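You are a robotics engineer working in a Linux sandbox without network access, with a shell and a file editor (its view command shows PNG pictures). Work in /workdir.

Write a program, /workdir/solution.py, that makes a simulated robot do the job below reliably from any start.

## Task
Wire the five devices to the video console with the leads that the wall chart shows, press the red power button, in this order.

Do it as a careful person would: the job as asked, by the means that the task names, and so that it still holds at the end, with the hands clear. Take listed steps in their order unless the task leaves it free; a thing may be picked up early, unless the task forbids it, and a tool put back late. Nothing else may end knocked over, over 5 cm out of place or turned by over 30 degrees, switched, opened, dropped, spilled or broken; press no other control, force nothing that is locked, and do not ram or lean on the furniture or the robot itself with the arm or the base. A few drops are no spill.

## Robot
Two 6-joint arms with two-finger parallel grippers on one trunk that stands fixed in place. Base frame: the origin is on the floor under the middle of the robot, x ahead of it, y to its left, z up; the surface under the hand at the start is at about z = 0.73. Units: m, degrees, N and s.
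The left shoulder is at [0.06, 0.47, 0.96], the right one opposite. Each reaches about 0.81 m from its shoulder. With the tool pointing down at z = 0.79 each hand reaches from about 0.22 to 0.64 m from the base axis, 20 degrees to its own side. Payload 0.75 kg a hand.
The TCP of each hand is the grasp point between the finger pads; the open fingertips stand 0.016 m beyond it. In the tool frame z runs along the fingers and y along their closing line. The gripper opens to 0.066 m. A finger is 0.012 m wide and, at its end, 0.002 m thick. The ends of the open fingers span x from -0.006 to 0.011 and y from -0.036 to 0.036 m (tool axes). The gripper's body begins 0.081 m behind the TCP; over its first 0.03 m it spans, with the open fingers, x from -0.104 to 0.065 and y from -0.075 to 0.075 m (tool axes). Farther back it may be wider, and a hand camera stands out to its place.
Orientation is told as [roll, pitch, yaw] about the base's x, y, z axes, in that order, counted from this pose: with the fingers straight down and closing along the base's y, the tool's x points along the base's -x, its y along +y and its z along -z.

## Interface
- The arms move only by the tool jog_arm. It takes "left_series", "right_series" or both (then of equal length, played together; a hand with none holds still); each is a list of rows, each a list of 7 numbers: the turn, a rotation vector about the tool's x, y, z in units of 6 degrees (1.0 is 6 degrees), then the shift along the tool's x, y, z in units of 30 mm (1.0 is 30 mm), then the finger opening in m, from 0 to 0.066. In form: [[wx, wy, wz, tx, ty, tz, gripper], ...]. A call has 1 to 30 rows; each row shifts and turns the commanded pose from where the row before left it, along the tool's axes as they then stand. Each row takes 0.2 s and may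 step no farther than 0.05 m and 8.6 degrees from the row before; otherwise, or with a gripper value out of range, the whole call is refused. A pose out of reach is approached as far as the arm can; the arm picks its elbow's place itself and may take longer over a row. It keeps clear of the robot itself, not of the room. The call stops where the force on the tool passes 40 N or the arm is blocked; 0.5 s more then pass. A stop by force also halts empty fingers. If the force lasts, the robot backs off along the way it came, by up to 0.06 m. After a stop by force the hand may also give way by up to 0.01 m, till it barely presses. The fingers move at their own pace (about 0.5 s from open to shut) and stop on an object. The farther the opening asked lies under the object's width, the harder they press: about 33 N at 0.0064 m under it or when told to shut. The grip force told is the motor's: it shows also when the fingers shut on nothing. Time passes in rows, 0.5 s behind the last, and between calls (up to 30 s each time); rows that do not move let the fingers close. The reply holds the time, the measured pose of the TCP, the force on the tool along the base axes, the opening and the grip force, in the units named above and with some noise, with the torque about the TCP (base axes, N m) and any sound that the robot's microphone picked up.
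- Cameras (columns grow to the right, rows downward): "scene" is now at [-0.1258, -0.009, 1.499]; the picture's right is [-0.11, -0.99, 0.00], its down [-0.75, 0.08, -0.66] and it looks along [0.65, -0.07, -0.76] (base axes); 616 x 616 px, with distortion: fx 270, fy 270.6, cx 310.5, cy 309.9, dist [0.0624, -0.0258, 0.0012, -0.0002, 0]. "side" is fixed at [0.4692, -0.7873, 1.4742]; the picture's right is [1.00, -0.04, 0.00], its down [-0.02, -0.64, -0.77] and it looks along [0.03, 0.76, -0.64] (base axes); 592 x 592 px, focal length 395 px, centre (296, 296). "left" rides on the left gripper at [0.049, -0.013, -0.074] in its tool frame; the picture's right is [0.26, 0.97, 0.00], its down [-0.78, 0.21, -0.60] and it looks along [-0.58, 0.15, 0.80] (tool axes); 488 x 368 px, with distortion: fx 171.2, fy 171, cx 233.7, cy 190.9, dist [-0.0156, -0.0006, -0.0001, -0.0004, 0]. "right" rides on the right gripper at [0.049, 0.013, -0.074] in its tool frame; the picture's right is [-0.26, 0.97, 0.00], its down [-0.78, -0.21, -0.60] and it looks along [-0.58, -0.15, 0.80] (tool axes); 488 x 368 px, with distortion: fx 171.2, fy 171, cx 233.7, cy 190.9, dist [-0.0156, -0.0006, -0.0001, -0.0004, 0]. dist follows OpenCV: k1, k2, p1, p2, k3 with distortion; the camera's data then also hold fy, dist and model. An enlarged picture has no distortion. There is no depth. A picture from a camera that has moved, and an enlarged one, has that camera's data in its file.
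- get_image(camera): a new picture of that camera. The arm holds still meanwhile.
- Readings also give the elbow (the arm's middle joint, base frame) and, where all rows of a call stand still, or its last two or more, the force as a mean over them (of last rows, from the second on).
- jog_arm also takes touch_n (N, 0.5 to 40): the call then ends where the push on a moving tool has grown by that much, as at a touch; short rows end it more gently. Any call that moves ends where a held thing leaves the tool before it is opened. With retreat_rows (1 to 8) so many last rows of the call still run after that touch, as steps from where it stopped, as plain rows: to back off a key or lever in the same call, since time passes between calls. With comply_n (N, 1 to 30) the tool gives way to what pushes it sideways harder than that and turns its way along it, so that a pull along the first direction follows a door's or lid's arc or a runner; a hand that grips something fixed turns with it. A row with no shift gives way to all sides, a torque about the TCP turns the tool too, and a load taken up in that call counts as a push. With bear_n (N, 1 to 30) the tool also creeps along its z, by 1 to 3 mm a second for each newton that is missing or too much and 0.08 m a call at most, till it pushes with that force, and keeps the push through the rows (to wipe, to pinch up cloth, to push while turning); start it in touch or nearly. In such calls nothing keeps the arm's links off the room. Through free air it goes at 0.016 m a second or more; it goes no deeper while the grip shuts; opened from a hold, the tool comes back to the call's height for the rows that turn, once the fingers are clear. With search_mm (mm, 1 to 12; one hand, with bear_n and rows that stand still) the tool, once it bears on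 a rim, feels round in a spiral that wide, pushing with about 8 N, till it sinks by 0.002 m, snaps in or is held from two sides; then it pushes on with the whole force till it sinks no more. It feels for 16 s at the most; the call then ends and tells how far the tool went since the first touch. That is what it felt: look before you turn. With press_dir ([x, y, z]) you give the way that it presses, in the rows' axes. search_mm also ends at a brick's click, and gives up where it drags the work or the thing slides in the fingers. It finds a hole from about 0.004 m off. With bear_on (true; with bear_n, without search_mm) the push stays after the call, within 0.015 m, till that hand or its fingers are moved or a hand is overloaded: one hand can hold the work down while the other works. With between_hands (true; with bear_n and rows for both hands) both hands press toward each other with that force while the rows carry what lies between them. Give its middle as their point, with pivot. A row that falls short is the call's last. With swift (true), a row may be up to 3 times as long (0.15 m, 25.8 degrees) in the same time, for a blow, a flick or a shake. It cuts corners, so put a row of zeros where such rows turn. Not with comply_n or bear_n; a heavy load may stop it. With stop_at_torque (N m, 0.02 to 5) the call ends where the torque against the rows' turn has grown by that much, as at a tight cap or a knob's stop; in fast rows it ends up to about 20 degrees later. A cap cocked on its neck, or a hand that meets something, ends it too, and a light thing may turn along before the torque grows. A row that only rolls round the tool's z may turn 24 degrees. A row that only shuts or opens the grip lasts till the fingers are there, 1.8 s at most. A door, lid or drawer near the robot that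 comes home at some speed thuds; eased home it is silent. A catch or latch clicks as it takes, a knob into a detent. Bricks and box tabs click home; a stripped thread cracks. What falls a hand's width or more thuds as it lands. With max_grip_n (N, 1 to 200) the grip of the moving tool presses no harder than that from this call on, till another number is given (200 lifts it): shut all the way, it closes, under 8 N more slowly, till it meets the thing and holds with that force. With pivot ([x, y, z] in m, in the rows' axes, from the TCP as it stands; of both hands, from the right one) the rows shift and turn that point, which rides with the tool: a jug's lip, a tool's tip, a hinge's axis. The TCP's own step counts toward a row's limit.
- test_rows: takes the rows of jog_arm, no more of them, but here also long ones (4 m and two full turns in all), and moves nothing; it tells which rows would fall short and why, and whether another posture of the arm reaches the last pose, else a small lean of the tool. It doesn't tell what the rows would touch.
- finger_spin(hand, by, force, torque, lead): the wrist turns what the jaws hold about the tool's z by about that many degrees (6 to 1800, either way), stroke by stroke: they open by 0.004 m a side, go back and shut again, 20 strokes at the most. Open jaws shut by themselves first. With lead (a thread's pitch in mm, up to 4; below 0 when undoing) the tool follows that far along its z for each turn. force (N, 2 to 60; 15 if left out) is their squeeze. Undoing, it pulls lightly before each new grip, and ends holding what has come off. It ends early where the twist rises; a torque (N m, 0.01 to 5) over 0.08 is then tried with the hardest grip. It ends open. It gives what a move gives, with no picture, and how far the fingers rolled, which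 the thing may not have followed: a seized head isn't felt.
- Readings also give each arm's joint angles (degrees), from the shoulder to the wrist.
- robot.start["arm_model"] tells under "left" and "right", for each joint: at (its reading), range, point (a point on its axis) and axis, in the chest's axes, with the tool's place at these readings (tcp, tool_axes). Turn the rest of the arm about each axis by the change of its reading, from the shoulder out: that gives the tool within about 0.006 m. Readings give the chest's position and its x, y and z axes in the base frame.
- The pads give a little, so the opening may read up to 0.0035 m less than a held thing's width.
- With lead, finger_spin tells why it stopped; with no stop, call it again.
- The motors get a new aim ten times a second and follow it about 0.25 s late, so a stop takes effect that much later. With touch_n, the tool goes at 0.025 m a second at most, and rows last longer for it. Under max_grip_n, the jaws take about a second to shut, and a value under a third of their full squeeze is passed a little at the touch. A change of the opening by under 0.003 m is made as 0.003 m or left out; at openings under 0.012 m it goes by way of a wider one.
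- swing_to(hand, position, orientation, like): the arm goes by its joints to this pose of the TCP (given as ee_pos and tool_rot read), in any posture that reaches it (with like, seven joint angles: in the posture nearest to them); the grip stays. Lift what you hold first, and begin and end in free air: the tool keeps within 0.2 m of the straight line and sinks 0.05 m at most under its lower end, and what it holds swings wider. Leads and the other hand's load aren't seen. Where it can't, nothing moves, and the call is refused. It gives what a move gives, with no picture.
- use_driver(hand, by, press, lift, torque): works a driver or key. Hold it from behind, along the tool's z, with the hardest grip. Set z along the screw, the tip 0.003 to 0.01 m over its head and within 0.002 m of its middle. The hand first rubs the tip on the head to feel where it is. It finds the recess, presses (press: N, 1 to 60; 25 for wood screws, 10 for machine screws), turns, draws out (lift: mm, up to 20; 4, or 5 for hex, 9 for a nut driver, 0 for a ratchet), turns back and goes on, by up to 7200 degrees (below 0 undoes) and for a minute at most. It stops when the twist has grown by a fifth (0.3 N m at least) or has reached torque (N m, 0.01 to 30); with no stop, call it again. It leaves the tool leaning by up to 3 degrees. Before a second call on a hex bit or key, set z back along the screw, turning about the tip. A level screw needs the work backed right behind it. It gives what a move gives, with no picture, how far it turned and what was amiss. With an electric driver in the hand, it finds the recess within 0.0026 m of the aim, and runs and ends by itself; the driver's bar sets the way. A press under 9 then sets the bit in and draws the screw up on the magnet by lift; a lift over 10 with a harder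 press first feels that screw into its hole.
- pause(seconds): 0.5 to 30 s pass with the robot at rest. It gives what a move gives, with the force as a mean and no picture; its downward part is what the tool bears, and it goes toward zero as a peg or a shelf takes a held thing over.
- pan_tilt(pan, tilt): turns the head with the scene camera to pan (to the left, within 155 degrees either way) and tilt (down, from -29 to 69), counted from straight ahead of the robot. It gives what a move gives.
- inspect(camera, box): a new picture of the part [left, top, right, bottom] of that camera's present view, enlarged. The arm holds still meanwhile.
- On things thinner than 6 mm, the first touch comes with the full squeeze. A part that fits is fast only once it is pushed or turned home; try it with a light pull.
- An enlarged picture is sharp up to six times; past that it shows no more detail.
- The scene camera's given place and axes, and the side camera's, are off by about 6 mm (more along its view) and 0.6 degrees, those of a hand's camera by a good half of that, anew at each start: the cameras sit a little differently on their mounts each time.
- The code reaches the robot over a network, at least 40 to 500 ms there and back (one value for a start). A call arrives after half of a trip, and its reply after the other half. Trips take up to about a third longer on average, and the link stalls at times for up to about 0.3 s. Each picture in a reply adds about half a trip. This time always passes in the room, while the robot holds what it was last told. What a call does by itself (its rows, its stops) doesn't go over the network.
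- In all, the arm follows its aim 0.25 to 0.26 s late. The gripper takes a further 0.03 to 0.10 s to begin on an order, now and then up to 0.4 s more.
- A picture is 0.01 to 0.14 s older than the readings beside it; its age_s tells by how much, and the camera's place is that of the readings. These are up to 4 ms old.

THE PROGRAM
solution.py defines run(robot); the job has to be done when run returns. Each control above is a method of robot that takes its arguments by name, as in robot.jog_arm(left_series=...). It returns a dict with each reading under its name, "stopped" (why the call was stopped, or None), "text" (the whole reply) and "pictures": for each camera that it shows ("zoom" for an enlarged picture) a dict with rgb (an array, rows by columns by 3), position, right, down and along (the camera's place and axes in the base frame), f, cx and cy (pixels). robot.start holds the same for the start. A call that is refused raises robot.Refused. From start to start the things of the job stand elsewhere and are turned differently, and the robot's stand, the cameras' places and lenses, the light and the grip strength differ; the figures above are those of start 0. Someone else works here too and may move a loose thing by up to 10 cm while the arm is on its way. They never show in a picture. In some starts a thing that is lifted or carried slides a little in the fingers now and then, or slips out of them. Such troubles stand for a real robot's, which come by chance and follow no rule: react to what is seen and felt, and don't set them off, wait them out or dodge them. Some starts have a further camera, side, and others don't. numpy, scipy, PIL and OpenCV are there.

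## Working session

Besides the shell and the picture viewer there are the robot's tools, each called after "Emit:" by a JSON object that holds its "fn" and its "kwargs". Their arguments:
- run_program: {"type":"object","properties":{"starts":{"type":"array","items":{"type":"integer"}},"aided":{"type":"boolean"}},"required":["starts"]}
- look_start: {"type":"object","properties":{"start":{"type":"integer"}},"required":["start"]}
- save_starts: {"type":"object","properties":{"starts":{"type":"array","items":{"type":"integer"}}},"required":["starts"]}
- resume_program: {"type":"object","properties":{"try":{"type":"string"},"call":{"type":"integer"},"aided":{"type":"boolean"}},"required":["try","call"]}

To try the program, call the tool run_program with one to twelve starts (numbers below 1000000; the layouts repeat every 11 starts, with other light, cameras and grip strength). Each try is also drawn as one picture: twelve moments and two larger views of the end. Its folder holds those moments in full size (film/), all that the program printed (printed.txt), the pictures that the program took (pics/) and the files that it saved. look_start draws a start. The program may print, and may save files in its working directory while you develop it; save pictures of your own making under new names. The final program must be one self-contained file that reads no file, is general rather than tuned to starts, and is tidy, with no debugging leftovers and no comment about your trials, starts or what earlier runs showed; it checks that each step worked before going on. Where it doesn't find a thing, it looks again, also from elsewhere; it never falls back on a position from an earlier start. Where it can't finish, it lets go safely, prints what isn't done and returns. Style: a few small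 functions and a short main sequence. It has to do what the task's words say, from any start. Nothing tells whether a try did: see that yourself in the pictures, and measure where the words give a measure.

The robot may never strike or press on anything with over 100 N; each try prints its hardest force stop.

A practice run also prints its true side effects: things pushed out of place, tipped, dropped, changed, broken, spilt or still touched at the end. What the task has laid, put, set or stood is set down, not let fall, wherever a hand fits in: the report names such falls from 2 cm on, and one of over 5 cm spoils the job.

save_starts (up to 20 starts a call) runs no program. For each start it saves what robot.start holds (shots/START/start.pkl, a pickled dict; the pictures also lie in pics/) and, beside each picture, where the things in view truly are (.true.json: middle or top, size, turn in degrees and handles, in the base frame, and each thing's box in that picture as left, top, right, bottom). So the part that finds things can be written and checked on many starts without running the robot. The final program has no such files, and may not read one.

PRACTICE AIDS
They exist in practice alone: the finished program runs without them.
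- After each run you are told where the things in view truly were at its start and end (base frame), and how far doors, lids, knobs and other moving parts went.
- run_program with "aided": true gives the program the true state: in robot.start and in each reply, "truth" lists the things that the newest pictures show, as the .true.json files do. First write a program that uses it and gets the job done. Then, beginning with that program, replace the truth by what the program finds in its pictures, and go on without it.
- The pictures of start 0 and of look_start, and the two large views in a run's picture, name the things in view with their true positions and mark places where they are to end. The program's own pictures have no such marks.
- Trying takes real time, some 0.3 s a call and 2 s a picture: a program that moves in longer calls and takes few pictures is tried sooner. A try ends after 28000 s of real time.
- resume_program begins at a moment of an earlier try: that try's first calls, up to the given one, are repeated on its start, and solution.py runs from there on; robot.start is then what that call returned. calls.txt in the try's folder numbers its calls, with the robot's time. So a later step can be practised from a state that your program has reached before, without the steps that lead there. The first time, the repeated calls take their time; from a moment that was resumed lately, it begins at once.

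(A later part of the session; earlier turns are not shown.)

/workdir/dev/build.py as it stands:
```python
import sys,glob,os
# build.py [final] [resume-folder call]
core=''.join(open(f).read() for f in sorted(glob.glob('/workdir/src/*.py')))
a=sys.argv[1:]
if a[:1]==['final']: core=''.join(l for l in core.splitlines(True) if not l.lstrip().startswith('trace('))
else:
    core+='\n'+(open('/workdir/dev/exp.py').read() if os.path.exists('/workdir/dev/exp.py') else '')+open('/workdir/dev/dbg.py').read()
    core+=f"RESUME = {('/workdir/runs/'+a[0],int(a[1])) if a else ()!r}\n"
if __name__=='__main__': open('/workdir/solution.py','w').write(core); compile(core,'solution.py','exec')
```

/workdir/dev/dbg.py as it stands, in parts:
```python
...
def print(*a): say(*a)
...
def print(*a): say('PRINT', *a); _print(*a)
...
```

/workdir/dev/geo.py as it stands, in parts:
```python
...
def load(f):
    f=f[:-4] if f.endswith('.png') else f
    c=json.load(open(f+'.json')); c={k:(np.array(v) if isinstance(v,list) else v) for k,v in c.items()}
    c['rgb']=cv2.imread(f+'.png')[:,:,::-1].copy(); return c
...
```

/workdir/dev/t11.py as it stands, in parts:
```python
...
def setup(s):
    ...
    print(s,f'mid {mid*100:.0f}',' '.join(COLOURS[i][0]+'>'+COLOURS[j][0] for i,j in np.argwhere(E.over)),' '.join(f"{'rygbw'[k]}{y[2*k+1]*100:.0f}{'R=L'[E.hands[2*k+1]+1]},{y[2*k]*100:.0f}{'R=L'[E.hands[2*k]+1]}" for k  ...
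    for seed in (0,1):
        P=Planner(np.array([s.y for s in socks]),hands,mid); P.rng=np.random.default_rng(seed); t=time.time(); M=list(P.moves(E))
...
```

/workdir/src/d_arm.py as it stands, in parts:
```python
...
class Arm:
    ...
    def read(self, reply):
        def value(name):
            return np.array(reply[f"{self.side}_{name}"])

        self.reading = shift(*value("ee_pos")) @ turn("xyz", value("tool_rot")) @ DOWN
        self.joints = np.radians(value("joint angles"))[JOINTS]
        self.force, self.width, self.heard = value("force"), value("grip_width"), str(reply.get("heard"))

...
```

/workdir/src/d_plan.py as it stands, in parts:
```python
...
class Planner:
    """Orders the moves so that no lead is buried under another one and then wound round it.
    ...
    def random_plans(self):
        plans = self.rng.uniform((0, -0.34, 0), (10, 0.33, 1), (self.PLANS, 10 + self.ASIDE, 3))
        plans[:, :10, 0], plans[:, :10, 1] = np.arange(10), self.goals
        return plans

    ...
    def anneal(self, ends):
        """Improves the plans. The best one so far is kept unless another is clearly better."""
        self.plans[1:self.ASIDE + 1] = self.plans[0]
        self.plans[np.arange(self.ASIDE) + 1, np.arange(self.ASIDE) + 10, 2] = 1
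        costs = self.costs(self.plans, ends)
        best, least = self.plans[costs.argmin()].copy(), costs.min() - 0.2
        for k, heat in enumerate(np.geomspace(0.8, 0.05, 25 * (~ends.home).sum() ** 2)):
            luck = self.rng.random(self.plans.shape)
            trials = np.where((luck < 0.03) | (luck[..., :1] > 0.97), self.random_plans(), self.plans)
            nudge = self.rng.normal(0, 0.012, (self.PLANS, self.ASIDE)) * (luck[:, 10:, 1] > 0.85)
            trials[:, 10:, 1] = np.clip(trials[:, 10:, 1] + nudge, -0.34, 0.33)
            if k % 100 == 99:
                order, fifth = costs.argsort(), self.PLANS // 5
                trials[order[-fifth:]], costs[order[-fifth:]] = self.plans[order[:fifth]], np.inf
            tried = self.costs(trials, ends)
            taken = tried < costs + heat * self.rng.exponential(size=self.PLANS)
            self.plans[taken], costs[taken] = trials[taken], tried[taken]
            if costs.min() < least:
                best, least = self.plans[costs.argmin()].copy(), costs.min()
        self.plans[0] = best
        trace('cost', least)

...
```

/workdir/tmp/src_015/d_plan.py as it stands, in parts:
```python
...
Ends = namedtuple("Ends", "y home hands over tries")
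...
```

```bash
cd /workdir; cat src/a_geometry.py src/c_things.py
```

```text
"""Wire five devices to the video console as the wall chart shows, then press the power button.

Places are given in the row frame. Its origin is on the desk under the middle of the console's
front, x runs into the sockets, y to the left and z up. A plug's frame sits on the front of its
body, with x along its nose.
"""
from collections import Counter, namedtuple
from contextlib import contextmanager, suppress

import cv2
import numpy as np
from scipy.linalg import block_diag
from scipy.spatial.transform import Rotation

Kind = namedtuple("Kind", "flat width height rounding nose hole")
BARREL = Kind(False, 0.012, 0.012, 0.0010, 0.010, (0.0065, 0.0065))
JACK = Kind(False, 0.012, 0.012, 0.0006, 0.014, (0.0045, 0.0045))
HDMI = Kind(True, 0.020, 0.011, 0.0015, 0.009, (0.01525, 0.0057))
USB = Kind(True, 0.016, 0.010, 0.0017, 0.009, (0.0133, 0.0057))
BODY, SLEEVE = 0.028, 0.010

Socket = namedtuple("Socket", "name y kind")
DEVICES = [Socket("key light", 0.255, BARREL), Socket("studio camera", 0.168, HDMI),
           Socket("desk microphone", -0.1544, JACK), Socket("preview screen", -0.2434, HDMI),
           Socket("video drive", -0.3357, USB)]
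PORTS = [Socket("console CAM", 0.088, HDMI), Socket("console LIGHT", 0.044, BARREL),
         Socket("console SCREEN", 0.0, HDMI), Socket("console MIC", -0.044, JACK),
         Socket("console DRIVE", -0.088, USB)]
CASES = [(0.2855, 0.2235), (0.209, 0.127), (0.1125, -0.1125), (-0.125, -0.185), (-0.1975, -0.2895),
         (-0.3055, -0.3675)]
SOCKET_Z, CASE_TOP, CASE_DEPTH, BUTTON_TOP = 0.028, 0.0522, 0.109, 0.061
COLOURS = ("red", "yellow", "green", "blue", "white")


class Trouble(Exception):
    """A step did not work."""


# ---------------------------------------------------------------- geometry

def pose(rotation, position):
    T = np.eye(4)
    T[:3, :3], T[:3, 3] = rotation, position
    return T


def shift(x=0.0, y=0.0, z=0.0):
    return pose(np.eye(3), (x, y, z))


def turn(axes, degrees):
    return pose(Rotation.from_euler(axes, degrees, degrees=True).as_matrix(), 0)


def twist(six):
    """The pose of a shift and a rotation vector."""
    return pose(cv2.Rodrigues(np.array(six[3:], float))[0], six[:3])


def untwist(T):
    return np.r_[T[:3, 3], Rotation.from_matrix(T[:3, :3]).as_rotvec()]


def inv(T):
    return pose(T[:3, :3].T, -T[:3, :3].T @ T[:3, 3])


def apply(T, points):
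    return np.asarray(points) @ T[:3, :3].T + T[:3, 3]


def adjoint(T):
    """Turns a small twist in the frame T into the same motion in the frame that T is given in."""
    R = T[:3, :3]
    return np.block([[R, np.cross(T[:3, 3], R.T).T], [np.zeros((3, 3)), R]])


def spread(metres, degrees):
    """The covariance of a twist."""
    return np.diag(np.r_[np.ones(3) * metres, np.ones(3) * np.radians(degrees)] ** 2)


def unit(v):
    return v / np.maximum(np.linalg.norm(v, axis=-1, keepdims=True), 1e-12)


def heading(T):
    return np.degrees(np.arctan2(T[1, 0], T[0, 0]))


def grid(*axes):
    return np.stack(np.meshgrid(*axes, indexing="ij"), -1).reshape(-1, len(axes))


# ---------------------------------------------------------------- leads, chart and fingers

def likeness(rgb, colour):
    """0 on the desk, 1 on a lead of this colour."""
    red, green, blue = np.moveaxis(np.log(cv2.GaussianBlur(rgb, (0, 0), 0.6) + 12), -1, 0)
    a, b = red - green, green - blue
    tests = {"red": [(a - 0.25) / 0.6],
             "yellow": [(b - 0.4) / 0.6, (a + 0.2) / 0.3],
             "green": [(0.1 - a) / 0.65, b / 0.4],
             "blue": [(0.05 - b) / 0.5, (0.1 - a) / 0.4],
             "white": [1.3 - np.hypot(a, b - 0.04) / 0.22, (np.minimum(red, blue) - 4.62) / 0.4]}
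    return np.clip(np.min(tests[colour], 0), 0, 1)


class DeskMap:
    """A level plane from above, a millimetre to the pixel."""

    def __init__(self, views, T, low, high, height):
        x, y = (np.arange(a, b, 0.001) for a, b in zip(low, high))
        self.low, self.rgb = np.array(low), np.zeros((len(x), len(y), 3), np.float32)
        for view in views:
            uv = view.pixels(T, grid(x, y, [height]).reshape(len(x), len(y), 3))
            self.rgb = np.where(view.shows(uv)[..., None], sample(view.rgb, uv), self.rgb)
        self.layers = {colour: likeness(self.rgb, colour) for colour in COLOURS}

    def at(self, layer, points):
        return sample(layer, (points[..., 1::-1] - self.low[::-1]) * 1000)

    def clutter(self, T, points, but=None):
        """How much of these points of the frame T is taken up by leads."""
        layers = [layer for colour, layer in self.layers.items() if colour != but]
        spots = apply(T, np.c_[points, np.zeros(len(points))])
        return np.clip(2.5 * np.max([self.at(layer, spots) for layer in layers], 0) - 0.75, 0, 1).mean()

    def layering(self, colours):
        """Whether lead i lies on lead j at their foremost crossing, where two pieces of j end on either side of i."""
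        masks, disc = [self.layers[c] > 0.45 for c in colours], cv2.getStructuringElement(cv2.MORPH_ELLIPSE, (15, 15))
        gaps = []
        for mask in masks:
            _, labels, stats, _ = cv2.connectedComponentsWithStats(mask.astype(np.uint8))
            labels = np.where(mask & (stats[labels, cv2.CC_STAT_AREA] > 25), labels, 0).astype(np.float32)
            gaps.append(cv2.dilate(labels, disc) > cv2.erode(np.where(labels > 0, labels, np.float32(1e6)), disc))
        foremost = np.array([[np.r_[0, np.nonzero(mask & gap)[0][:-3]].max() for gap in gaps] for mask in masks])
        return foremost > foremost.T

    def plugs(self, colour, kind, least):
        """The poses of the plugs of this colour, the clearest first."""
        layer, half = self.layers[colour], kind.width / 2
        blobs = cv2.GaussianBlur(layer, (0, 0), 4) - 0.6 * cv2.GaussianBlur(layer, (0, 0), 20)
        peaks = np.argwhere((blobs == cv2.dilate(blobs, np.ones((13, 13)))) & (blobs > 0.42))
        along = np.linspace(-0.012, 0.012, 7)
        patches = [grid(along, [half - 0.0012, half - 0.002]), grid(along, [0.0012 - half, 0.002 - half]),
                   grid(np.linspace(-0.017, -0.032, 14), [0]), grid(along, [-half - 0.003, half + 0.003]),
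                   grid(along / 3, [-0.0065, 0.0065]) - (0.023, 0), grid(along / 3, [-0.003, 0.003]) + (0.023, 0)]

        def scores(places):
            spin, middle = np.exp(1j * np.radians(places[:, 2:])), places[:, :1] + 1j * places[:, 1:2]
            spots = [middle + spin * (points @ [1, 1j]) for points in patches]
            left, right, cord, beside, behind, ahead = (self.at(layer, np.dstack([s.real, s.imag])).mean(1) for s in spots)
            return 0.7 * np.minimum(left, right) + 0.3 * cord - 0.6 * beside - 0.3 * behind - 0.2 * ahead

        found, near = [], np.linspace(-1, 1, 9)
        for peak in peaks[np.argsort(-blobs[tuple(peaks.T)])][:40]:
            best = np.r_[self.low + peak / 1000, 0]
            for metres, angles in ((0.008, np.arange(-180, 180, 8)), (0.002, near * 6)):
                places = best + grid(near * metres, near * metres, angles)
                best = places[scores(places).argmax()]
            found.append((scores(best[None])[0], *best))
        plugs = []
        for score, x, y, angle in sorted(found, reverse=True):
            plug = shift(x, y, kind.height / 2) @ turn("z", angle) @ shift(BODY / 2)
            if score > least and x < -0.012 and all(np.hypot(*(middle_of(p) - (x, y))) > 0.014 for p in plugs):
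                plugs.append(plug)
        return plugs


def middle_of(plug):
    return apply(plug, (-BODY / 2, 0, 0))[:2]


def turned_part(profile):
    angles = np.arange(48) * np.pi / 24
    return np.array([(x, r * np.cos(a), r * np.sin(a)) for x, r in profile for a in angles])


def plug_parts(kind):
    """Points on the body and on the sleeve of a plug, each of them convex."""
    r, arc = kind.rounding, np.radians(np.arange(0, 91, 15))
    if kind.flat:
        a, b = grid(arc, arc).T
        corner = r * np.c_[np.sin(a), np.cos(a) * np.cos(b), np.cos(a) * np.sin(b)] - r
        corner += np.array([BODY, kind.width, kind.height]) / 2
        body = np.vstack([corner * signs for signs in grid(*[(-1, 1)] * 3)]) - (BODY / 2, 0, 0)
    else:
        body = turned_part([(x + way * r * (np.sin(a) - 1), kind.width / 2 + r * (np.cos(a) - 1))
                            for x, way in ((-BODY, -1), (0, 1)) for a in arc])
    return body, turned_part([(-BODY, 0.004), (-BODY - SLEEVE, 0.00275)])


def plug_edges(view, T, parts):
    """The outline of a plug's body and sleeve, as seen in this view."""
    pixels = [view.pixels(T, part).astype(np.float32) for part in parts]
    hulls = [cv2.convexHull(uv, returnPoints=False)[:, 0] for uv in pixels]
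    cable = cv2.convexHull(view.pixels(T, turned_part([(-BODY - SLEEVE, 0.002), (-0.05, 0.003)])).astype(np.float32))
    covers, edges = [uv[hull] for uv, hull in zip(pixels, hulls)] + [cable], []
    for k in (0, 1):
        ring = np.r_[hulls[k], hulls[k][0]]
        run = np.r_[0, np.cumsum(np.linalg.norm(np.diff(pixels[k][ring], axis=0), axis=1))]
        stops = np.arange(0, run[-1], max(3, run[-1] / 150))
        points = np.array([np.interp(stops, run, column) for column in parts[k][ring].T]).T
        along = unit(np.diff(parts[k][ring], axis=0))[np.searchsorted(run, stops, "right") - 1]
        free = [all(cv2.pointPolygonTest(c, tuple(uv), True) < -2 for c in covers[:k] + covers[k + 1:])
                for uv in view.pixels(T, points).tolist()]
        edges.append(np.c_[points, along, unit(parts[k].mean(0) - points), 0 * stops][free])
    return np.vstack(edges)


def fit_plug(view, colour, kind, prior, covariance):
    """Seeks a plug's outline within three standard deviations of the prior, then fits it."""
    parts, plane = plug_parts(kind), likeness(view.rgb, colour)
    if colour == "white":
        plane = cv2.GaussianBlur(np.log(view.rgb + 12), (0, 0), 0.6) @ np.float32([-2.6, 0, 4])
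    T, rng = prior, np.random.default_rng(0)
    for scale, blur in ((1.2, 5), (0.4, 3), (0.15, 2)):
        edges, soft = plug_edges(view, T, parts), cv2.GaussianBlur(plane, (0, 0), blur)
        guesses = rng.multivariate_normal(np.zeros(6), covariance * scale ** 2, 500)
        T = max([T] + [T @ twist(d) for d in guesses], key=lambda T: contrast(view, T, edges, soft, blur))
    return fit_edges(view, plane, lambda T: plug_edges(view, T, parts), prior, covariance, (8, 6, 4, 3, 3), T)


def read_chart(view, T):
    """Follows the coloured lines from the device boxes down to the console bar. Gives each colour's two sockets."""
    z, y = np.arange(0.5, 0.06, -0.001), np.arange(0.35, -0.4, -0.001)
    wall = sample(view.rgb, view.pixels(T, grid([0.35], y, z).reshape(len(y), len(z), 3))).transpose(1, 0, 2).copy()
    dark = (wall.max(2) < 0.6 * np.median(wall.max(2))).astype(np.uint8)
    left, bar, width, _ = cv2.boundingRect(cv2.morphologyEx(dark[:350], cv2.MORPH_OPEN, np.ones((3, 301))))
    ends = {}
    for colour in COLOURS[:4]:
        lines = likeness(wall, colour)[max(bar - width // 3, 0):bar, left:left + width] > 0.4
        rows = np.nonzero(lines.sum(1) > 1)[0]
        if len(rows) > 20:
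            ends[colour] = [int(5 * np.median(np.nonzero(lines[part])[1]) / width) for part in (rows[:8], rows[-8:])]
    spare = [set(range(5)) - set(taken) for taken in zip(*ends.values())]
    if len(ends) < 4 or any(len(s) != 1 for s in spare):
        raise Trouble("the wall chart could not be read")
    ends["white"] = [s.pop() for s in spare]
    wiring = {colour: sorted([DEVICES[a], PORTS[b]], key=lambda s: s.y) for colour, (a, b) in ends.items()}
    if any(right.kind != left.kind for right, left in wiring.values()):
        raise Trouble("the wall chart does not agree with the sockets")
    return wiring


FINGER = [np.array([(0.006, 0, 0.016), (-0.001, 0, 0.016), (0.006, 0.002, 0.016), (-0.028, 0.0078, -0.058),
                    (0.019, 0.006, -0.045), (0.019, 0.028, -0.045), (-0.028, 0.03, -0.058)]),
          np.array([(0.0255, 0.009, -0.046), (0.0255, 0.029, -0.046), (0.021, 0.04, -0.07), (-0.028, 0.0078, -0.058),
                    (-0.028, 0.008, -0.085), (-0.028, 0.04, -0.085), (0.021, 0.009, -0.07)])]
FINGER_LINES = [((0.006, -0.0002, 0.016), (-0.0012, -0.0002, 0.016), (0, -1, 0)),
                ((-0.0012, -0.0002, 0.016), (-0.0146, 0.0037, -0.02), (0, -1, 0)),
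                ((0.0075, 0.0035, 0.0177), (0.0145, 0.0166, -0.015), (1, 0, 1))]


def fit_fingers(view, prior, opening):
    """Finds the tool in a hand camera's frame by the outline of its open fingers."""
    edges = []
    for side in ((1, -1, 1), (1, 1, 1)):
        for start, end, rising in FINGER_LINES:
            start, end = (np.array([start, end]) + (0, opening / 2, 0)) * side
            edges.append(edge_line(0.87 * start + 0.13 * end, 0.1 * start + 0.9 * end, np.multiply(rising, side), 0, 0.001))
    edges, planes = np.vstack(edges), view.tones()
    light, steps = cv2.GaussianBlur(planes[..., 0], (0, 0), 1) / 3, np.arange(-0.012, 0.0121, 0.001)
    start = max((shift(*d) @ prior for d in grid(steps, steps, [-0.004, 0, 0.004])),
                key=lambda T: contrast(view, T, edges, light, 2.5))
    eye = adjoint(inv(prior))
    return fit_edges(view, planes, lambda _: edges, prior, eye @ spread(0.004, 0.4) @ eye.T, (6, 5, 4, 3, 3), start)
```

```bash
cd /workdir; ls dev; cat dev/exp.py 2>/dev/null | head -20; python3 dev/build.py; (python3 dev/t11.py 1 3 5 > tmp/a.txt &  python3 dev/t11.py 4 6 2 > tmp/b.txt; wait); cat tmp/a.txt tmp/b.txt
```

```text
base0.py
base1.py
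build.py
ct.py
dbg.py
exp.py
geo.py
k1.py
k2.py
k3.py
kin.py
looks.py
m1.py
m10.py
m11.py
m12.py
m13.py
m2.py
m3.py
m4.py
m5.py
m6.py
m7.py
m8.py
m9.py
maps.py
mont.py
mp.py
pic.py
plot.py
replay.py
show.py
sm.py
surveys.py
t1.py
t10.py
t11.py
t12.py
t13.py
t14.py
t15.py
t2.py
t3.py
t4.py
t5.py
t6.py
t7.py
t8.py
t9.py
v1.py
v2.py
v3.py
vis1.py
vis2.py
vis3.py

1 mid -1 r>g r22L,16L g11L,4L y-1=,-8R w-16R,-23R b-30R,-37R LLLLRRR=RR
    16.8 Rr(14) Yr(-6) Wl Bl(-19) Rl Yl Wr Yr(21) Gr(-6) Gl(2) Gr Br Gl Rr Bl Yr 14.9
    13.8 Yr(-2) Wl Bl(-19) Rl(26) Rr(22) Gr(-6) Wr Gl(7) Gr Br Gl Rr Rl Yl Yr Bl 14.7
3 mid -2 g>y r25L,18L g10L,3= y-1L,-8R w-14R,-21R b-27R,-34R LLLLRRR=RR
    16.8 Wr(-23) Wl(-18) Gr Yl(5) Gl(9) Yr(1) Gl Rr Rl Yl Wl Yr Bl Wr(-27) Br Wr 14.7
    17.8 Yr(-2) Wl Bl(-17) Wr(-29) Br Gr Gl(5) Rr Gl Rl Yl Yr Bl Wr 16.9
5 mid -6 g>r g>y r26L,20L g12L,8L y1L,-6= w-12=,-19R b-26R,-33R LLLLR=RLRR
    17.3 Wl Gr(-13) Gr Yr(-2) Gl Rr Rl Yl Yr Bl(-0) Wr(-27) Br Bl Wr 15.9
    17.3 Wl Gr(-13) Gr Yr(-2) Gl Rr Rl Yl Yr Bl(-0) Wr(-28) Br Bl Wr 16.7
4 mid -1 r>g r26L,19L g13L,7L y1=,-6R w-14R,-21R b-30R,-37R LLLLRRR=RR
    12.7 Wl Rl(33) Yl(3) Yr(-1) Rr(28) Gr(-6) Gl(7) Gr Gl Yl Yr Rr Rl Bl Wr Br 14.9
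    12.0 Yr(-2) Wl Bl(-17) Rl(29) Wr Rr(25) Gr(-6) Gl(6) Gr Gl Rr Br Rl Yl Yr Bl 14.8
6 mid -3 b>w r25L,18L g12L,5L y-2=,-10R w-15R,-22R b-29R,-35R LLLLRRRLRR
    19.5 Yr(-7) Yl Yr(21) Gr(-7) Bl(-18) Gl(-2) Wr(-31) Br Wl Gr Gl Bl(3) Bl Wr Yr Rr Rl 14.6
    19.5 Yr(-7) Yl Bl(-18) Yr(21) Wr(-31) Br Gr(-7) Gl(0) Wl Gr Gl Bl(3) Bl Yr Rr Rl Wr 16.8
2 mid -1 g>r g>y w>y r17L,11L g11=,8= y-0=,-8R w-4R,-11R b-24R,-30R LLLLRRR=RR
    12.9 Bl(-18) Br Wr Wl(-28) Gr Yl(5) Yr(1) Gl Rr Rl Yl Yr Bl Wl 16.1
    12.9 Bl(-18) Br Wr Wl(-28) Gr Yl(5) Yr(1) Gl Rl Rr Yl Yr Bl Wl 16.9
```

```bash
cd /workdir; python3 dev/sm.py 015 17 -p | cut -c1-170 | head -50; diff tmp/src_015/d_plan.py src/d_plan.py
```

```text
## 015_start17
      plan 8.0 Yl(2) Yr(-3) Wl Bl(-18) Wr Gr Br Gl(-7) Rr Rl Yl Yr Gl Bl | b>w
 24 yd l (-77,-24,-1) b16 t30 relay s98 w10.4 ->[-70,26,24]
      plan 6.7 Yr(-3) Wl Bl(-18) Wr Gr Br Gl(-7) Rr Rl Yl Yr Gl Bl | b>w
 42 yc r (-80,-96,-1) b16 t30 relay s100 w10.4 ->[-85,-26,0]
      plan 5.6 Wl Bl(-18) Wr Gr Br Gl(-7) Rr Rl Yl Yr Gl Bl | b>w
 60 wc r (-106,-144,16) b16 t30 s100 w14.8 s68 |15N:5 SNAP|20N:10
      plan 5.1 Bl(-18) Wr Br Gr Gl(-6) Rr Rl Yl Yr Gl Bl | b>w
 88 bc r (-55,-298,-23) b16 t30 relay s98 w19.0 ->[-85,-182,12]
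      plan 9.3 Wr(-15) Br Wr Gr Gl(-6) Rr Rl Yl Yr Gl Bl | w>b
106 wd r (-79,-245,-20) b16 t30 relay s100 w14.8 ->[-85,-146,0]
      plan 8.1 Br Wr Gr Gl(-6) Rr Rl Yl Yr Gl Bl | 
124 bd r (-88,-362,-30) b16 t30 s98 w19.0 s79 |24N:7 SNAP|24N:10
      plan 8.1 Wr Gr Gl(-6) Rr Rl Yl Yr Gl Bl | 
154 wd r (-46,-162,-1) b13 t30 s93 w14.8 s77 |20N:8 SNAP|24N:10
      plan 9.6 Gr(-14) Gl(-6) Rr Rl Yl Yr Gl Bl Gr | w>b
183 gd r (-84,58,12) b16 t30 relay s99 w10.7 ->[-145,-117,-24]
      plan 8.2 Gl(-6) Rr Rl Yl Yr Gl Bl Gr | g>y w>b
201 gc l (-101,131,30) b16 t30 relay s90 w10.4 ->[-85,-60,0]
      plan 7.9 Rr Rl Yl Yr Gl Bl Gr | g>y w>b
219 rc l (-79,181,12) b16 t30 s100 w19.0 s88 |15N:6 SNAP|20N:11
      plan 7.9 Rl Yl Yr Gl Bl Gr | g>y w>b
247 rd l (-93,255,23) b16 t30 s84 w19.0 s87 |15N:2 s89 |15N:6 SNAP|20N:10
      plan 7.7 Yl Yr Gl Bl Gr | g>y w>b
287 yd l (-67,21,12) b16 t30 s98 w10.4 s79 |15N:6 SNAP|20N:10
      plan 5.9 Yr Gl Bl Gr | w>b
315 yc l (-88,-32,-47) b16 t30 s98 w10.7 s83 |10N:7 SNAP|15N:11
      plan 5.8 Gl Bl Gr | y>r w>b
342 gc r (-91,-62,-46) b16 t30 s92 w10.7 s80 |20N:11 SNAP|24N:16
      plan 5.8 Bl Gr | y>r w>b
371 bc r (-72,-169,10) b16 t30 s100 w19.0 s90 |20N:7 SNAP|24N:10
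      plan 3.4 Gr | y>r b>g b>w w>g
400 gd r (-129,-134,-42) b13 t30 s66 w10.7 s86 |20N:12 SNAP|24N:15
429 home! 0.0/0/84 -0.2/0/81 0.8/-0/100 0.3/-1/88 0.6/-0/100 0.4/-1/100 0.3/-0/84 0.3/0/100 0.5/-0/97 0.5/-0/100
430 button w0.0 0N:2.7 CLICK 4N:3.3 lamp 101 !The five devices are wired and the console is on.
   errands 16 snaps 10 pressed
3,4c3,17
< SHARED = 0.06
< Ends = namedtuple("Ends", "y home hands over tries")
---
> ACROSS = 0.07
> Ends = namedtuple("Ends", "y home hands over laid stuck")
> 
> 
> def splay(y, other):
>     """The heading to which its cord turns a lying plug."""
>     return np.clip(200 * (y - other), -45, 45)
> 
> 
> def hand_to_lay(y):
>     return np.sign(y) * (abs(y) > ACROSS)
> 
> 
> def hand_to_take(y, angle):
>     return np.sign(y - 0.002 * angle) * (abs(y - 0.002 * angle) > 0.035)
25a39
>         self.strain = np.where(gaps_between(np.tile(goals, (5, 1)), np.arange(5)) > 0, 2, 1).repeat(2, 1)
28c42
<         plans = self.rng.uniform((0, self.middle - 0.3, 0), (10, self.middle + 0.28, 1), (self.PLANS, 10 + self.ASIDE, 3))
---
>         plans = self.rng.uniform((0, -0.34, 0), (10, 0.33, 1), (self.PLANS, 10 + self.ASIDE, 3))
42c56
<             hand = self.hands[step] + aside * np.sign(stop - self.middle) * (abs(stop - self.middle) > SHARED)
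---
>             hand, partner = self.hands[step] + aside * hand_to_lay(stop - self.middle), y[rows, end ^ 1]
46,51c60,67
<             under, width = over[rows, :, lead], (stop - y[rows, end ^ 1]) * (end % 2 * 2 - 1)
<             cost += live * (abs(stop - start) + aside * (1 + 0.5 * ends.tries[end] + 2 * at_stop.sum(1))
<                             + (home * at_start + under.repeat(2, 1) * (0.2 + 2 * at_start + 4 * passed)).sum(1)
<                             + 25 * np.maximum(abs(width) - 0.25, 0) + np.clip(100 * (0.045 - width), 0, 8)
<                             + 5 * (hand * hands[rows, end] < 0))
<             y[rows, end], home[rows, end], hands[rows, end] = stop, ~(live & aside), hand
---
>             under, width = over[rows, :, lead], (stop - partner) * (end % 2 * 2 - 1)
>             hooks = under.repeat(2, 1) * (2 * at_start + self.strain[lead] * (0.2 + 0.6 * ~home + 3 * passed))
>             cost += live * (abs(stop - start) + aside * (1 + 0.5 * ends.laid[end] + 2 * at_stop.sum(1))
>                             + (home * at_start + hooks).sum(1) + 25 * np.maximum(abs(width) - 0.25, 0)
>                             + np.clip(100 * (0.045 - width), 0, 12) + 10 * (hand * hands[rows, end] < 0)
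>                             + 30 * (cost == 0) * ends.stuck[end])
>             y[rows, end], home[rows, end] = stop, ~(live & aside)
>             hands[rows, end] = hand_to_take(stop - self.middle, splay(stop, partner))
66c82,83
<             trials[:, 10:, 1] += self.rng.normal(0, 0.012, (self.PLANS, self.ASIDE)) * (luck[:, 10:, 1] > 0.85)
---
>             nudge = self.rng.normal(0, 0.012, (self.PLANS, self.ASIDE)) * (luck[:, 10:, 1] > 0.85)
>             trials[:, 10:, 1] = np.clip(trials[:, 10:, 1] + nudge, -0.34, 0.33)
```

```bash
cd /workdir; sed -i 's/25 \* (~ends.home).sum() \*\* 2/60 * (~ends.home).sum() ** 2/' src/d_plan.py; sed -i 's/for seed in (0,1):/for seed in (0,1,2):/' dev/t11.py; (python3 dev/t11.py 1 3 > tmp/a.txt &  python3 dev/t11.py 4 6 > tmp/b.txt; wait); cat tmp/a.txt tmp/b.txt
```

```text
1 mid -1 r>g r22L,16L g11L,4L y-1=,-8R w-16R,-23R b-30R,-37R LLLLRRR=RR
    11.9 Yl(1) Yr(-3) Rl(26) Wl Rr(21) Bl(-19) Wr Gr(-7) Gr Gl(-7) Rr Rl Yl Br Yr Gl Bl 45.9
    12.9 Yr(-3) Rl(26) Rr(21) Wl Bl(-18) Wr Gr(-7) Gr Gl(-7) Rr Rl Yl Yr Br Gl Bl 38.8
    11.9 Rl(26) Rr(21) Yl(1) Yr(-3) Wl Bl(-19) Wr Br Gr(-7) Gr Gl(-7) Rr Rl Yl Yr Gl Bl 39.7
3 mid -2 g>y r25L,18L g10L,3= y-1L,-8R w-14R,-21R b-27R,-34R LLLLRRR=RR
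    14.5 Wr(-23) Wl(-18) Gr Yl(6) Yr(1) Gl(-8) Rr Rl Yl Yr Gl Bl Br(-11) Wr Br Wl 46.5
    18.3 Yr(-2) Wl Gr Gl(4) Gl Rr Rl Yl Yr Bl Wr(-28) Br Wr 39.9
    18.3 Yr(-2) Wl Gr Gl(5) Rr Gl Rl Yl Yr Bl Wr(-26) Br Wr 40.7
4 mid -1 r>g r26L,19L g13L,7L y1=,-6R w-14R,-21R b-30R,-37R LLLLRRR=RR
    11.6 Wl Yl(3) Bl(-17) Yr(-2) Rl(30) Wr Rr(25) Gr(-7) Gl(7) Gr Gl Rr Rl Br Yl Yr Bl 45.4
    12.6 Rl(29) Rr(24) Yl(3) Yr(-1) Gr(-5) Wl Gl(7) Gr Gl Rr Rl Yl Yr Bl Wr Br 40.8
    12.6 Yl(3) Yr(-1) Rl(29) Rr(24) Wl Gr(-5) Gl(7) Gr Gl Rr Rl Yl Yr Bl Wr Br 41.2
6 mid -3 b>w r25L,18L g12L,5L y-2=,-10R w-15R,-22R b-29R,-35R LLLLRRRLRR
    15.9 Yl(2) Bl(-18) Yr(-2) Gr(-7) Wr(-31) Br Gl(6) Wl Rr Gr Gl Rl Yl Yr Bl(3) Bl Wr 45.9
    15.9 Bl(-18) Wr(-31) Yl(2) Yr(-2) Br Gr(-7) Wl Gl(5) Gr Rr Rl Gl Yl Yr Bl(3) Bl Wr 43.8
    18.2 Yr(-7) Bl(-11) Gr(2) Wr(-27) Br Gl(7) Rr Rl Yl Yr(20) Bl(3) Bl Gr(-7) Wr Wl Gr Gl(3) Gl Yr 41.1
```

```bash
cd /workdir; cat > dev/t16.py <<'EOF'
import sys,os; os.environ['OMP_NUM_THREADS']='1'; a0=sys.argv[1:]; sys.argv=['x']; sys.path.insert(0,'dev')
exec(open('dev/t11.py').read().split("if __name__")[0])
if not os.path.exists('tmp/ends.pkl'):
    pickle.dump({s:(lambda E,h,m:(tuple(E),h,m))(*setup(s)) for s in range(11)},open('tmp/ends.pkl','wb'))
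EE=pickle.load(open('tmp/ends.pkl','rb'))
def anneal(self,ends,hot=0.8,cold=0.05,n=25,every=100,rate=0.03,near=0):
    costs=self.costs(self.plans,ends); least=costs.min()
    for k,heat in enumerate(np.geomspace(hot,cold,n*100)):
        luck=self.rng.random(self.plans.shape)
        trials=np.where((luck<rate)|(luck[...,:1]>1-rate),self.random_plans(),self.plans)
        nudge=self.rng.normal(0,0.012,(self.PLANS,self.ASIDE))*(luck[:,10:,1]>0.85)
        trials[:,10:,1]=np.clip(trials[:,10:,1]+nudge,-0.34,0.33)
        if near: trials[...,2]+=self.rng.normal(0,near,luck.shape[:2])*(luck[...,2]>0.9); trials[...,2]=trials[...,2].clip(0,1)
        if k%every==every-1:
            order,fifth=costs.argsort(),self.PLANS//5
            trials[order[-fifth:]],costs[order[-fifth:]]=self.plans[order[:fifth]],np.inf
        tried=self.costs(trials,ends); taken=tried<costs+heat*self.rng.exponential(size=self.PLANS)
        self.plans[taken],costs[taken]=trials[taken],tried[taken]; least=min(least,costs.min())
    return least
for kw in a0:
    kw=eval(f'dict({kw})'); out=[]; t=time.time()
    for s in (1,3,4,5,6,8):
        E,h,m=EE[s]
        for seed in (0,1):
            P=Planner(np.array([s.y for s in socks]),h,m); P.rng=np.random.default_rng(seed); out.append(anneal(P,Ends(*E),**kw))
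    print(kw,round(np.mean(out),2),np.round(out,1),round((time.time()-t)/12),flush=True)
EOF
nohup python3 dev/t16.py "" "hot=1.6,cold=0.2" "hot=1.2,cold=0.3" "hot=2.5,cold=0.3" "hot=1.2,cold=0.2,every=300" "hot=1.2,cold=0.2,every=30" "hot=1.2,cold=0.2,rate=0.015" "hot=1.2,cold=0.2,rate=0.05" "hot=1.2,cold=0.2,near=0.1" > tmp/sa.txt 2>&1 &
python3 dev/build.py
```

```text
(no output)
```

Emit:
{"fn": "run_program", "kwargs": {"starts": [23,26]}}

```text
start 23: the program ran to its end; ended at 2441 s after 1047 calls; force stops 0; side effects: none; picture: runs/016_start23/film.png
truly, at the start (base frame, m): yellow lead middle [0.323, -0.09, 0.732]; yellow plug middle [0.422, -0.006, 0.736], turned -66.0 degrees; yellow plug middle [0.452, -0.072, 0.736], turned -66.0 degrees; red lead middle [0.301, 0.128, 0.734]; red plug middle [0.385, 0.228, 0.736], turned -56.0 degrees; red plug middle [0.425, 0.167, 0.736], turned -56.0 degrees; green lead middle [0.335, 0.144, 0.733]; green plug middle [0.466, 0.112, 0.736], turned -120.0 degrees; green plug middle [0.426, 0.05, 0.736], turned -115.0 degrees; blue lead middle [0.311, -0.323, 0.732]; blue plug middle [0.435, -0.29, 0.735], turned -83.0 degrees; blue plug middle [0.436, -0.362, 0.735], turned -95.0 degrees; white lead middle [0.316, -0.229, 0.732]; white plug middle [0.421, -0.153, 0.735], turned -68.0 degrees; white plug middle [0.447, -0.22, 0.735], turned -70.0 degrees; red power button middle [0.591, -0.063, 0.789], slid to -0.0 (shut 0.0, open 0.003)
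truly, at the end (base frame, m): yellow lead middle [0.41, 0.116, 0.739]; yellow plug middle [0.511, 0.262, 0.759], turned -90.0 degrees; yellow plug middle [0.505, -0.045, 0.736], turned -123.0 degrees; red lead middle [0.397, 0.096, 0.744]; red plug middle [0.51, 0.175, 0.758], turned -89.0 degrees; red plug middle [0.51, 0.095, 0.758], turned -90.0 degrees; green lead middle [0.386, -0.014, 0.74]; green plug middle [0.433, 0.021, 0.737], turned -95.0 degrees; green plug middle [0.513, -0.148, 0.758], turned -91.0 degrees; blue lead middle [0.359, -0.255, 0.739]; blue plug middle [0.428, -0.181, 0.736], turned -78.0 degrees; blue plug middle [0.51, -0.237, 0.758], turned -90.0 degrees; white lead middle [0.401, -0.205, 0.742]; white plug middle [0.51, -0.081, 0.758], turned -90.0 degrees; white plug middle [0.511, -0.33, 0.758], turned -90.0 degrees; red power button middle [0.591, -0.063, 0.789], slid to -0.0 (shut 0.0, open 0.003)
truly, parts that move: red power button slides from 0 (shut) to 3 (open) mm: -0 at the start, -0 to -0 on the way, -0 at the end
Not done: the wiring and the power button, because too many tries went wrong.

start 26: the program ran to its end; ended at 2704 s after 853 calls; force stops 0; side effects: none; picture: runs/016_start26/film.png
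truly, at the start (base frame, m): yellow lead middle [0.343, -0.051, 0.732]; yellow plug middle [0.453, 0.019, 0.736], turned -74.0 degrees; yellow plug middle [0.474, -0.05, 0.736], turned -74.0 degrees; red lead middle [0.317, 0.175, 0.735]; red plug middle [0.411, 0.269, 0.735], turned -59.0 degrees; red plug middle [0.441, 0.202, 0.736], turned -60.0 degrees; green lead middle [0.323, 0.149, 0.733]; green plug middle [0.458, 0.141, 0.736], turned -109.0 degrees; green plug middle [0.43, 0.074, 0.736], turned -105.0 degrees; blue lead middle [0.326, -0.34, 0.732]; blue plug middle [0.448, -0.293, 0.735], turned -85.0 degrees; blue plug middle [0.454, -0.365, 0.735], turned -85.0 degrees; white lead middle [0.309, -0.161, 0.732]; white plug middle [0.436, -0.132, 0.735], turned -93.0 degrees; white plug middle [0.432, -0.203, 0.735], turned -93.0 degrees; red power button middle [0.591, -0.063, 0.789], slid to -0.0 (shut 0.0, open 0.003)
truly, at the end (base frame, m): yellow lead middle [0.413, 0.119, 0.741]; yellow plug middle [0.51, 0.262, 0.758], turned -89.0 degrees; yellow plug middle [0.511, 0.051, 0.758], turned -90.0 degrees; red lead middle [0.402, 0.09, 0.746]; red plug middle [0.51, 0.175, 0.758], turned -89.0 degrees; red plug middle [0.51, 0.095, 0.758], turned -90.0 degrees; green lead middle [0.415, -0.05, 0.752]; green plug middle [0.513, -0.037, 0.758], turned 91.0 degrees; green plug middle [0.513, -0.147, 0.758], turned 89.0 degrees; blue lead middle [0.408, -0.087, 0.744]; blue plug middle [0.51, 0.008, 0.757], turned -92.0 degrees; blue plug middle [0.51, -0.237, 0.758], turned -91.0 degrees; white lead middle [0.401, -0.204, 0.742]; white plug middle [0.511, -0.081, 0.758], turned -90.0 degrees; white plug middle [0.511, -0.329, 0.758], turned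 -91.0 degrees; red power button middle [0.591, -0.063, 0.789], slid to -0.0 (shut 0.0, open 0.003)
truly, parts that move: red power button slides from 0 (shut) to 3 (open) mm: -0 at the start, -0 to 3 on the way, -0 at the end
The five devices are wired and the console is on.
```

```bash
cd /workdir; python3 dev/sm.py 016 23 -p | cut -c1-190 | head -90; cat tmp/sa.txt
```

```text
## 016_start23
      plan 11.9 Rl(26) Yl(1) Yr(-3) Rr(21) Wl Bl(-18) Wr Gr(-7) Gr Gl(-7) Rr Rl Yl Yr Br Gl Bl | r>g
 28 rd l (-127,229,34) b16 t30 relay s97 w18.9 ->[-85,263,24]
      plan 10.7 Yl(1) Yr(-3) Rr(21) Wl Bl(-18) Wr Gr(-7) Gr Gl(-7) Rr Rl Yl Yr Br Gl Bl | r>g
 47 yd l (-87,-7,23) b16 t30 relay s99 w10.5 ->[-85,8,12]
      plan 9.5 Yr(-3) Rr(21) Wl Bl(-18) Wr Gr(-7) Gr Gl(-7) Rr Rl Yl Yr Br Gl Bl | r>g
 66 yc r (-58,-73,23) b16 t30 relay s99 w10.9 ->[-85,-33,0]
      plan 9.9 Rr(21) Wl Bl(-19) Wr Gr(-7) Gr Gl(-7) Rr Rl Yl Yr(4) Gl Yr Br Bl | r>g
 85 rc l (-87,168,33) b16 t30 relay s100 w18.9 ->[-85,210,0]
      plan 12.1 Rl(32) Wl Bl(-19) Rr(28) Wr Gr(-7) Gr Gl(-7) Br Yl Yr(2) Yr Gl Rr Rl Bl | r>g
104 rd l (-90,266,30) b16 t30 relay s100 w18.9 ->[-85,329,24]
      plan 10.3 Wl Bl(-19) Rr(28) Wr Gr(-7) Gr Gl(-7) Br Yl Yr(2) Yr Gl Rr Rl Bl | r>g
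123 wc r (-87,-155,20) b16 t30 s99 w14.9 s67 |15N:5 SNAP|20N:10
      plan 10.3 Bl(-19) Wr Rr(28) Br Gr(-7) Gr Gl(-7) Yl Yr(4) Gl Yr Rr Bl Rl | r>g
152 bc r (-74,-296,4) b16 t30 relay s100 w18.9 ->[-70,-163,36]
      plan 10.7 Bl(-18) Rr(28) Wr Gr(-7) Gr Gl(-7) Yl Br Yr(3) Gl Yr Bl Rr Rl | r>g b>w
171 bc r (-69,-166,33) b16 t30 relay s100 w18.9 ->[-70,-166,36]
      plan 9.5 Rr(28) Wr Gr(-7) Gr Gl(-7) Yl Br Yr(3) Gl Yr Bl Rr Rl | r>g b>w
190 rc l (-67,229,38) b16 t30 relay s99 w18.9 ->[-85,276,-12]
      plan 15.3 Wr Gr(-7) Gl(5) Gr Br Gl(-7) Yl Yr(3) Yr Gl Bl Rr Rl | r>g b>w
209 wd r (-58,-228,-7) b16 t30 s100[-4 1 1 0 -0 1] w14.9 s75 |15N:5 SNAP|20N:10
      plan 13.2 Gr(-7) Gl(5) Gr Gl(-7) Yl Yr(2) Gl Yr Br Rr Rl Bl | r>g b>w
238 gd l (-95,39,-39) b16 t30 relay s89 w10.7 ->[-85,-77,-12]
      plan 10.1 Gl(5) Gr Gl(-7) Rr Rl Yl Br Yr(1) Yr Gl Bl | r>g g>y b>w
257 gc l (-11,91,-28) b16 t30 relay s89 w10.7 ->[-85,53,24]
      plan 7.5 Br Rr Rl Gr Gl(-7) Yl Yr(2) Gl Bl Yr | r>g g>y b>w
276 bd r (-73,-372,-17) b16 t30 s100 w18.9 s81 |20N:6 SNAP|24N:10
      plan 7.4 Rr Rl Gr Gl(-7) Yl Yr(2) Gl Bl Yr | r>g g>y b>w
306 rc l (-114,228,55) b16 t30 s99 w18.9 s90 |15N:6 SNAP|20N:11
      plan 6.4 Rl Gr Gl(-7) Yl Yr(4) Gl Bl Yr | r>g g>y b>w
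335 rd l (-137,264,52) b16 t30 s99 w18.9 s86 |15N:7 SNAP|20N:11
      plan 6.3 Gr Gl(-7) Yl Yr(4) Yr Gl Bl | r>g g>y b>w
364 gd r (-101,-72,-52) b16 t30 s94 w10.7 s75 |15N:12 SNAP|20N:16
      plan 14.6 Bl(-18) Gl(-7) Yl Yr(1) Yr Gl Bl | r>y r>g g>y g>w b>w
393 bc r (-79,-172,20) b16 t30 relay s100 w18.9 ->[-85,-182,0]
      plan 14.4 Yr(-2) Gl Yl Yr Bl | r>y r>g g>y g>w b>w
412 yc r (-84,-28,17) b16 t30 relay s99 w10.5 ->[-70,-31,-12]
      plan 14.9 Yr(-2) Gl Yl Yr Bl | r>y r>g g>y g>w b>w
431 yc r (-68,-29,9) b16 t30 relay s99 w10.9 ->[-70,-32,-12]
      plan 13.0 Bl(-18) Gl(-6) Yl Yr Gl Bl | r>y r>g g>y g>w b>w
450 bc r (-82,-179,4) b16 t30 relay s100 w19.1 ->[-85,-182,12]
      plan 13.3 Bl(-18) Gl(-6) Yl Yr Gl Bl | r>y r>g g>y g>w b>w
469 bc r (-84,-182,9) b16 t30 relay s100 w18.9 ->[-85,-182,12]
      plan 13.8 Bl(-19) Gl(-6) Yl Yr Gl Bl | r>y r>g g>y g>w b>w
488 bc r (-81,-184,9) b16 t30 relay s100 w18.9 ->[-85,-185,12]
      plan 14.3 Bl(-18) Gl(-6) Yl Yr Gl Bl | r>y r>g g>y g>w b>w
507 bc r (-82,-187,9) b16 t30 relay s100 w18.9 ->[-85,-184,0]
      plan 14.8 Bl(-18) Gl(-6) Yl Yr Gl Bl | r>y r>g g>y g>w b>w
526 bc r (-81,-187,1) b16 t30 relay s100 w18.9 ->[-85,-184,0]
      plan 15.3 Bl(-18) Gl(-6) Yl Yr Gl Bl | r>y r>g g>y g>w b>w
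545 bc r (-83,-186,-1) b16 t30 relay s100 w19.1 ->[-85,-184,0]
      plan 15.5 Yr(-2) Gl Yl Yr Bl | r>y r>g g>y g>w b>w
564 yc r (-65,-25,6) b16 t30 relay s100 w10.5 ->[-70,-31,-12]
      plan 15.7 Yr(-2) Gl Yl Yr Bl | r>y r>g g>y g>w b>w
583 yc r (-67,-28,4) b16 t30 relay s100 w10.7 ->[-70,-31,-12]
      plan 16.2 Yr(-2) Gl Yl Yr Bl | r>y r>g g>y g>w b>w
602 yc r (-68,-31,1) b16 t30 relay s100[-4 0 1 0 -1 1] w10.5 ->[-70,-32,-12]
      plan 16.7 Yr(-2) Gl Yl Yr Bl | r>y r>g g>y g>w b>w
621 yc r (-66,-33,-1) b16 t30 relay s100 w10.7 ->[-70,-32,-12]
      plan 17.2 Yr(-2) Gl Yl Yr Bl | r>y r>g g>y g>w b>w
640 yc r (-65,-30,-1) b16 t30 relay s98 w10.5 ->[-70,-32,-12]
      plan 17.7 Yr(-2) Gl Yl Yr Bl | r>y r>g g>y g>w b>w
659 yc r (-68,-29,-4) b16 t30 relay s100 w10.5 ->[-70,-32,-12]
      plan 16.1 Bl(-18) Gl(-7) Yl Yr Gl Bl | r>y r>g g>y g>w b>w
678 bc r (-82,-183,1) b16 t30 relay s100 w18.9 ->[-85,-182,12]
      plan 16.4 Bl(-18) Gl(-7) Yl Yr Gl Bl | r>y r>g g>y g>w b>w
697 bc r (-84,-181,12) b16 t30 relay s100 w18.9 ->[-85,-182,12]
      plan 16.9 Bl(-18) Gl(-6) Yl Yr Gl Bl | r>y r>g g>y g>w b>w
716 bc r (-84,-182,12) b16 t30 relay s100 w18.9 ->[-85,-183,12]
      plan 17.4 Bl(-19) Gl(-6) Yl Yr Gl Bl | r>y r>g g>y g>w b>w
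735 bc r (-83,-184,10) b16 t30 relay s100 w18.9 ->[-85,-185,12]
      plan 17.9 Bl(-18) Gl(-6) Yl Yr Gl Bl | r>y r>g g>y g>w b>w
754 bc r (-83,-185,12) b16 t30 relay s100 w18.9 ->[-85,-183,12]
      plan 18.4 Bl(-18) Gl(-6) Yl Yr Gl Bl | r>y r>g g>y g>w b>w
773 bc r (-81,-184,12) b16 t30 relay s100 w18.9 ->[-85,-183,12]
      plan 18.4 Yr(-2) Gl Yl Yr Bl | r>y r>g g>y g>w b>w
792 yc r (-67,-29,-4) b16 t30 relay s99 w10.5 ->[-70,-31,-12]
      plan 18.7 Yr(-2) Gl Yl Yr Bl | r>y r>g g>y g>w b>w
811 yc r (-68,-34,-7) b16 t30 relay s100 w10.7 ->[-70,-31,-12]
      plan 19.2 Yr(-2) Gl Yl Yr Bl | r>y r>g g>y g>w b>w
830 yc r (-66,-30,-6) b16 t30 relay s100 w10.7 ->[-70,-32,-12]
      plan 19.6 Yr(-2) Gl Yl Yr Bl | r>y r>g g>y g>w b>w
849 yc r (-68,-30,-6) b16 t30 relay s100 w10.9 ->[-70,-32,-12]
      plan 20.1 Yr(-2) Gl Yl Yr Bl | r>y r>g g>y g>w b>w
868 yc r (-68,-33,-9) b16 t30 relay s99 w10.5 ->[-70,-32,-12]
      plan 20.6 Yr(-2) Gl Yl Yr Bl | r>y r>g g>y g>w b>w
887 yc r (-67,-33,-9) b16 t30 relay s99 w10.5 ->[-70,-32,-12]
      plan 21.1 Yr(-2) Gl Yl Yr Bl | r>y r>g g>y g>w b>w
906 yc r (-67,-33,-7) b16 t30 relay s99[-4 0 1 -0 -0 -2] w10.7 ->[-70,-32,-12]
      plan 19.0 Yl(-1) Gl(-7) Yl Yr Gl Bl | r>y r>g g>y g>w b>w
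{} 15.05 [13.7 13.7 16.2 17.8 13.1 12.1 17.7 17.3 16.1 16.1 13.4 13.4] 21
{'hot': 1.6, 'cold': 0.2} 15.53 [16.8 13.8 17.8 18.3 11.6 12.1 17.4 17.4 17.8 16.8 13.4 13.4] 21
{'hot': 1.2, 'cold': 0.3} 15.33 [15.5 13.2 17.9 17.8 12.7 12.5 17.3 17.5 17.5 16.  12.5 13.4] 18
{'hot': 2.5, 'cold': 0.3} 15.49 [13.8 13.8 18.3 18.3 13.1 12.9 17.5 17.4 17.  17.2 13.4 13.4] 17
{'hot': 1.2, 'cold': 0.2, 'every': 300} 16.1 [13.9 13.7 17.7 18.3 13.2 13.2 18.  17.5 21.1 19.9 13.4 13.4] 18
{'hot': 1.2, 'cold': 0.2, 'every': 30} 15.65 [13.  16.8 14.8 18.3 12.6 11.9 17.3 17.3 19.5 19.5 13.4 13.4] 17
{'hot': 1.2, 'cold': 0.2, 'rate': 0.015} 15.23 [13.2 13.8 17.8 15.7 12.8 12.  17.4 17.5 19.5 16.2 13.4 13.4] 18
{'hot': 1.2, 'cold': 0.2, 'rate': 0.05} 15.51 [14.2 13.8 18.3 17.8 13.2 13.2 17.5 17.4 18.5 16.  13.4 12.8] 17
{'hot': 1.2, 'cold': 0.2, 'near': 0.1} 15.34 [12.4 13.8 18.3 18.3 12.3 12.1 17.4 17.5 16.2 19.2 13.4 13.4] 17
```

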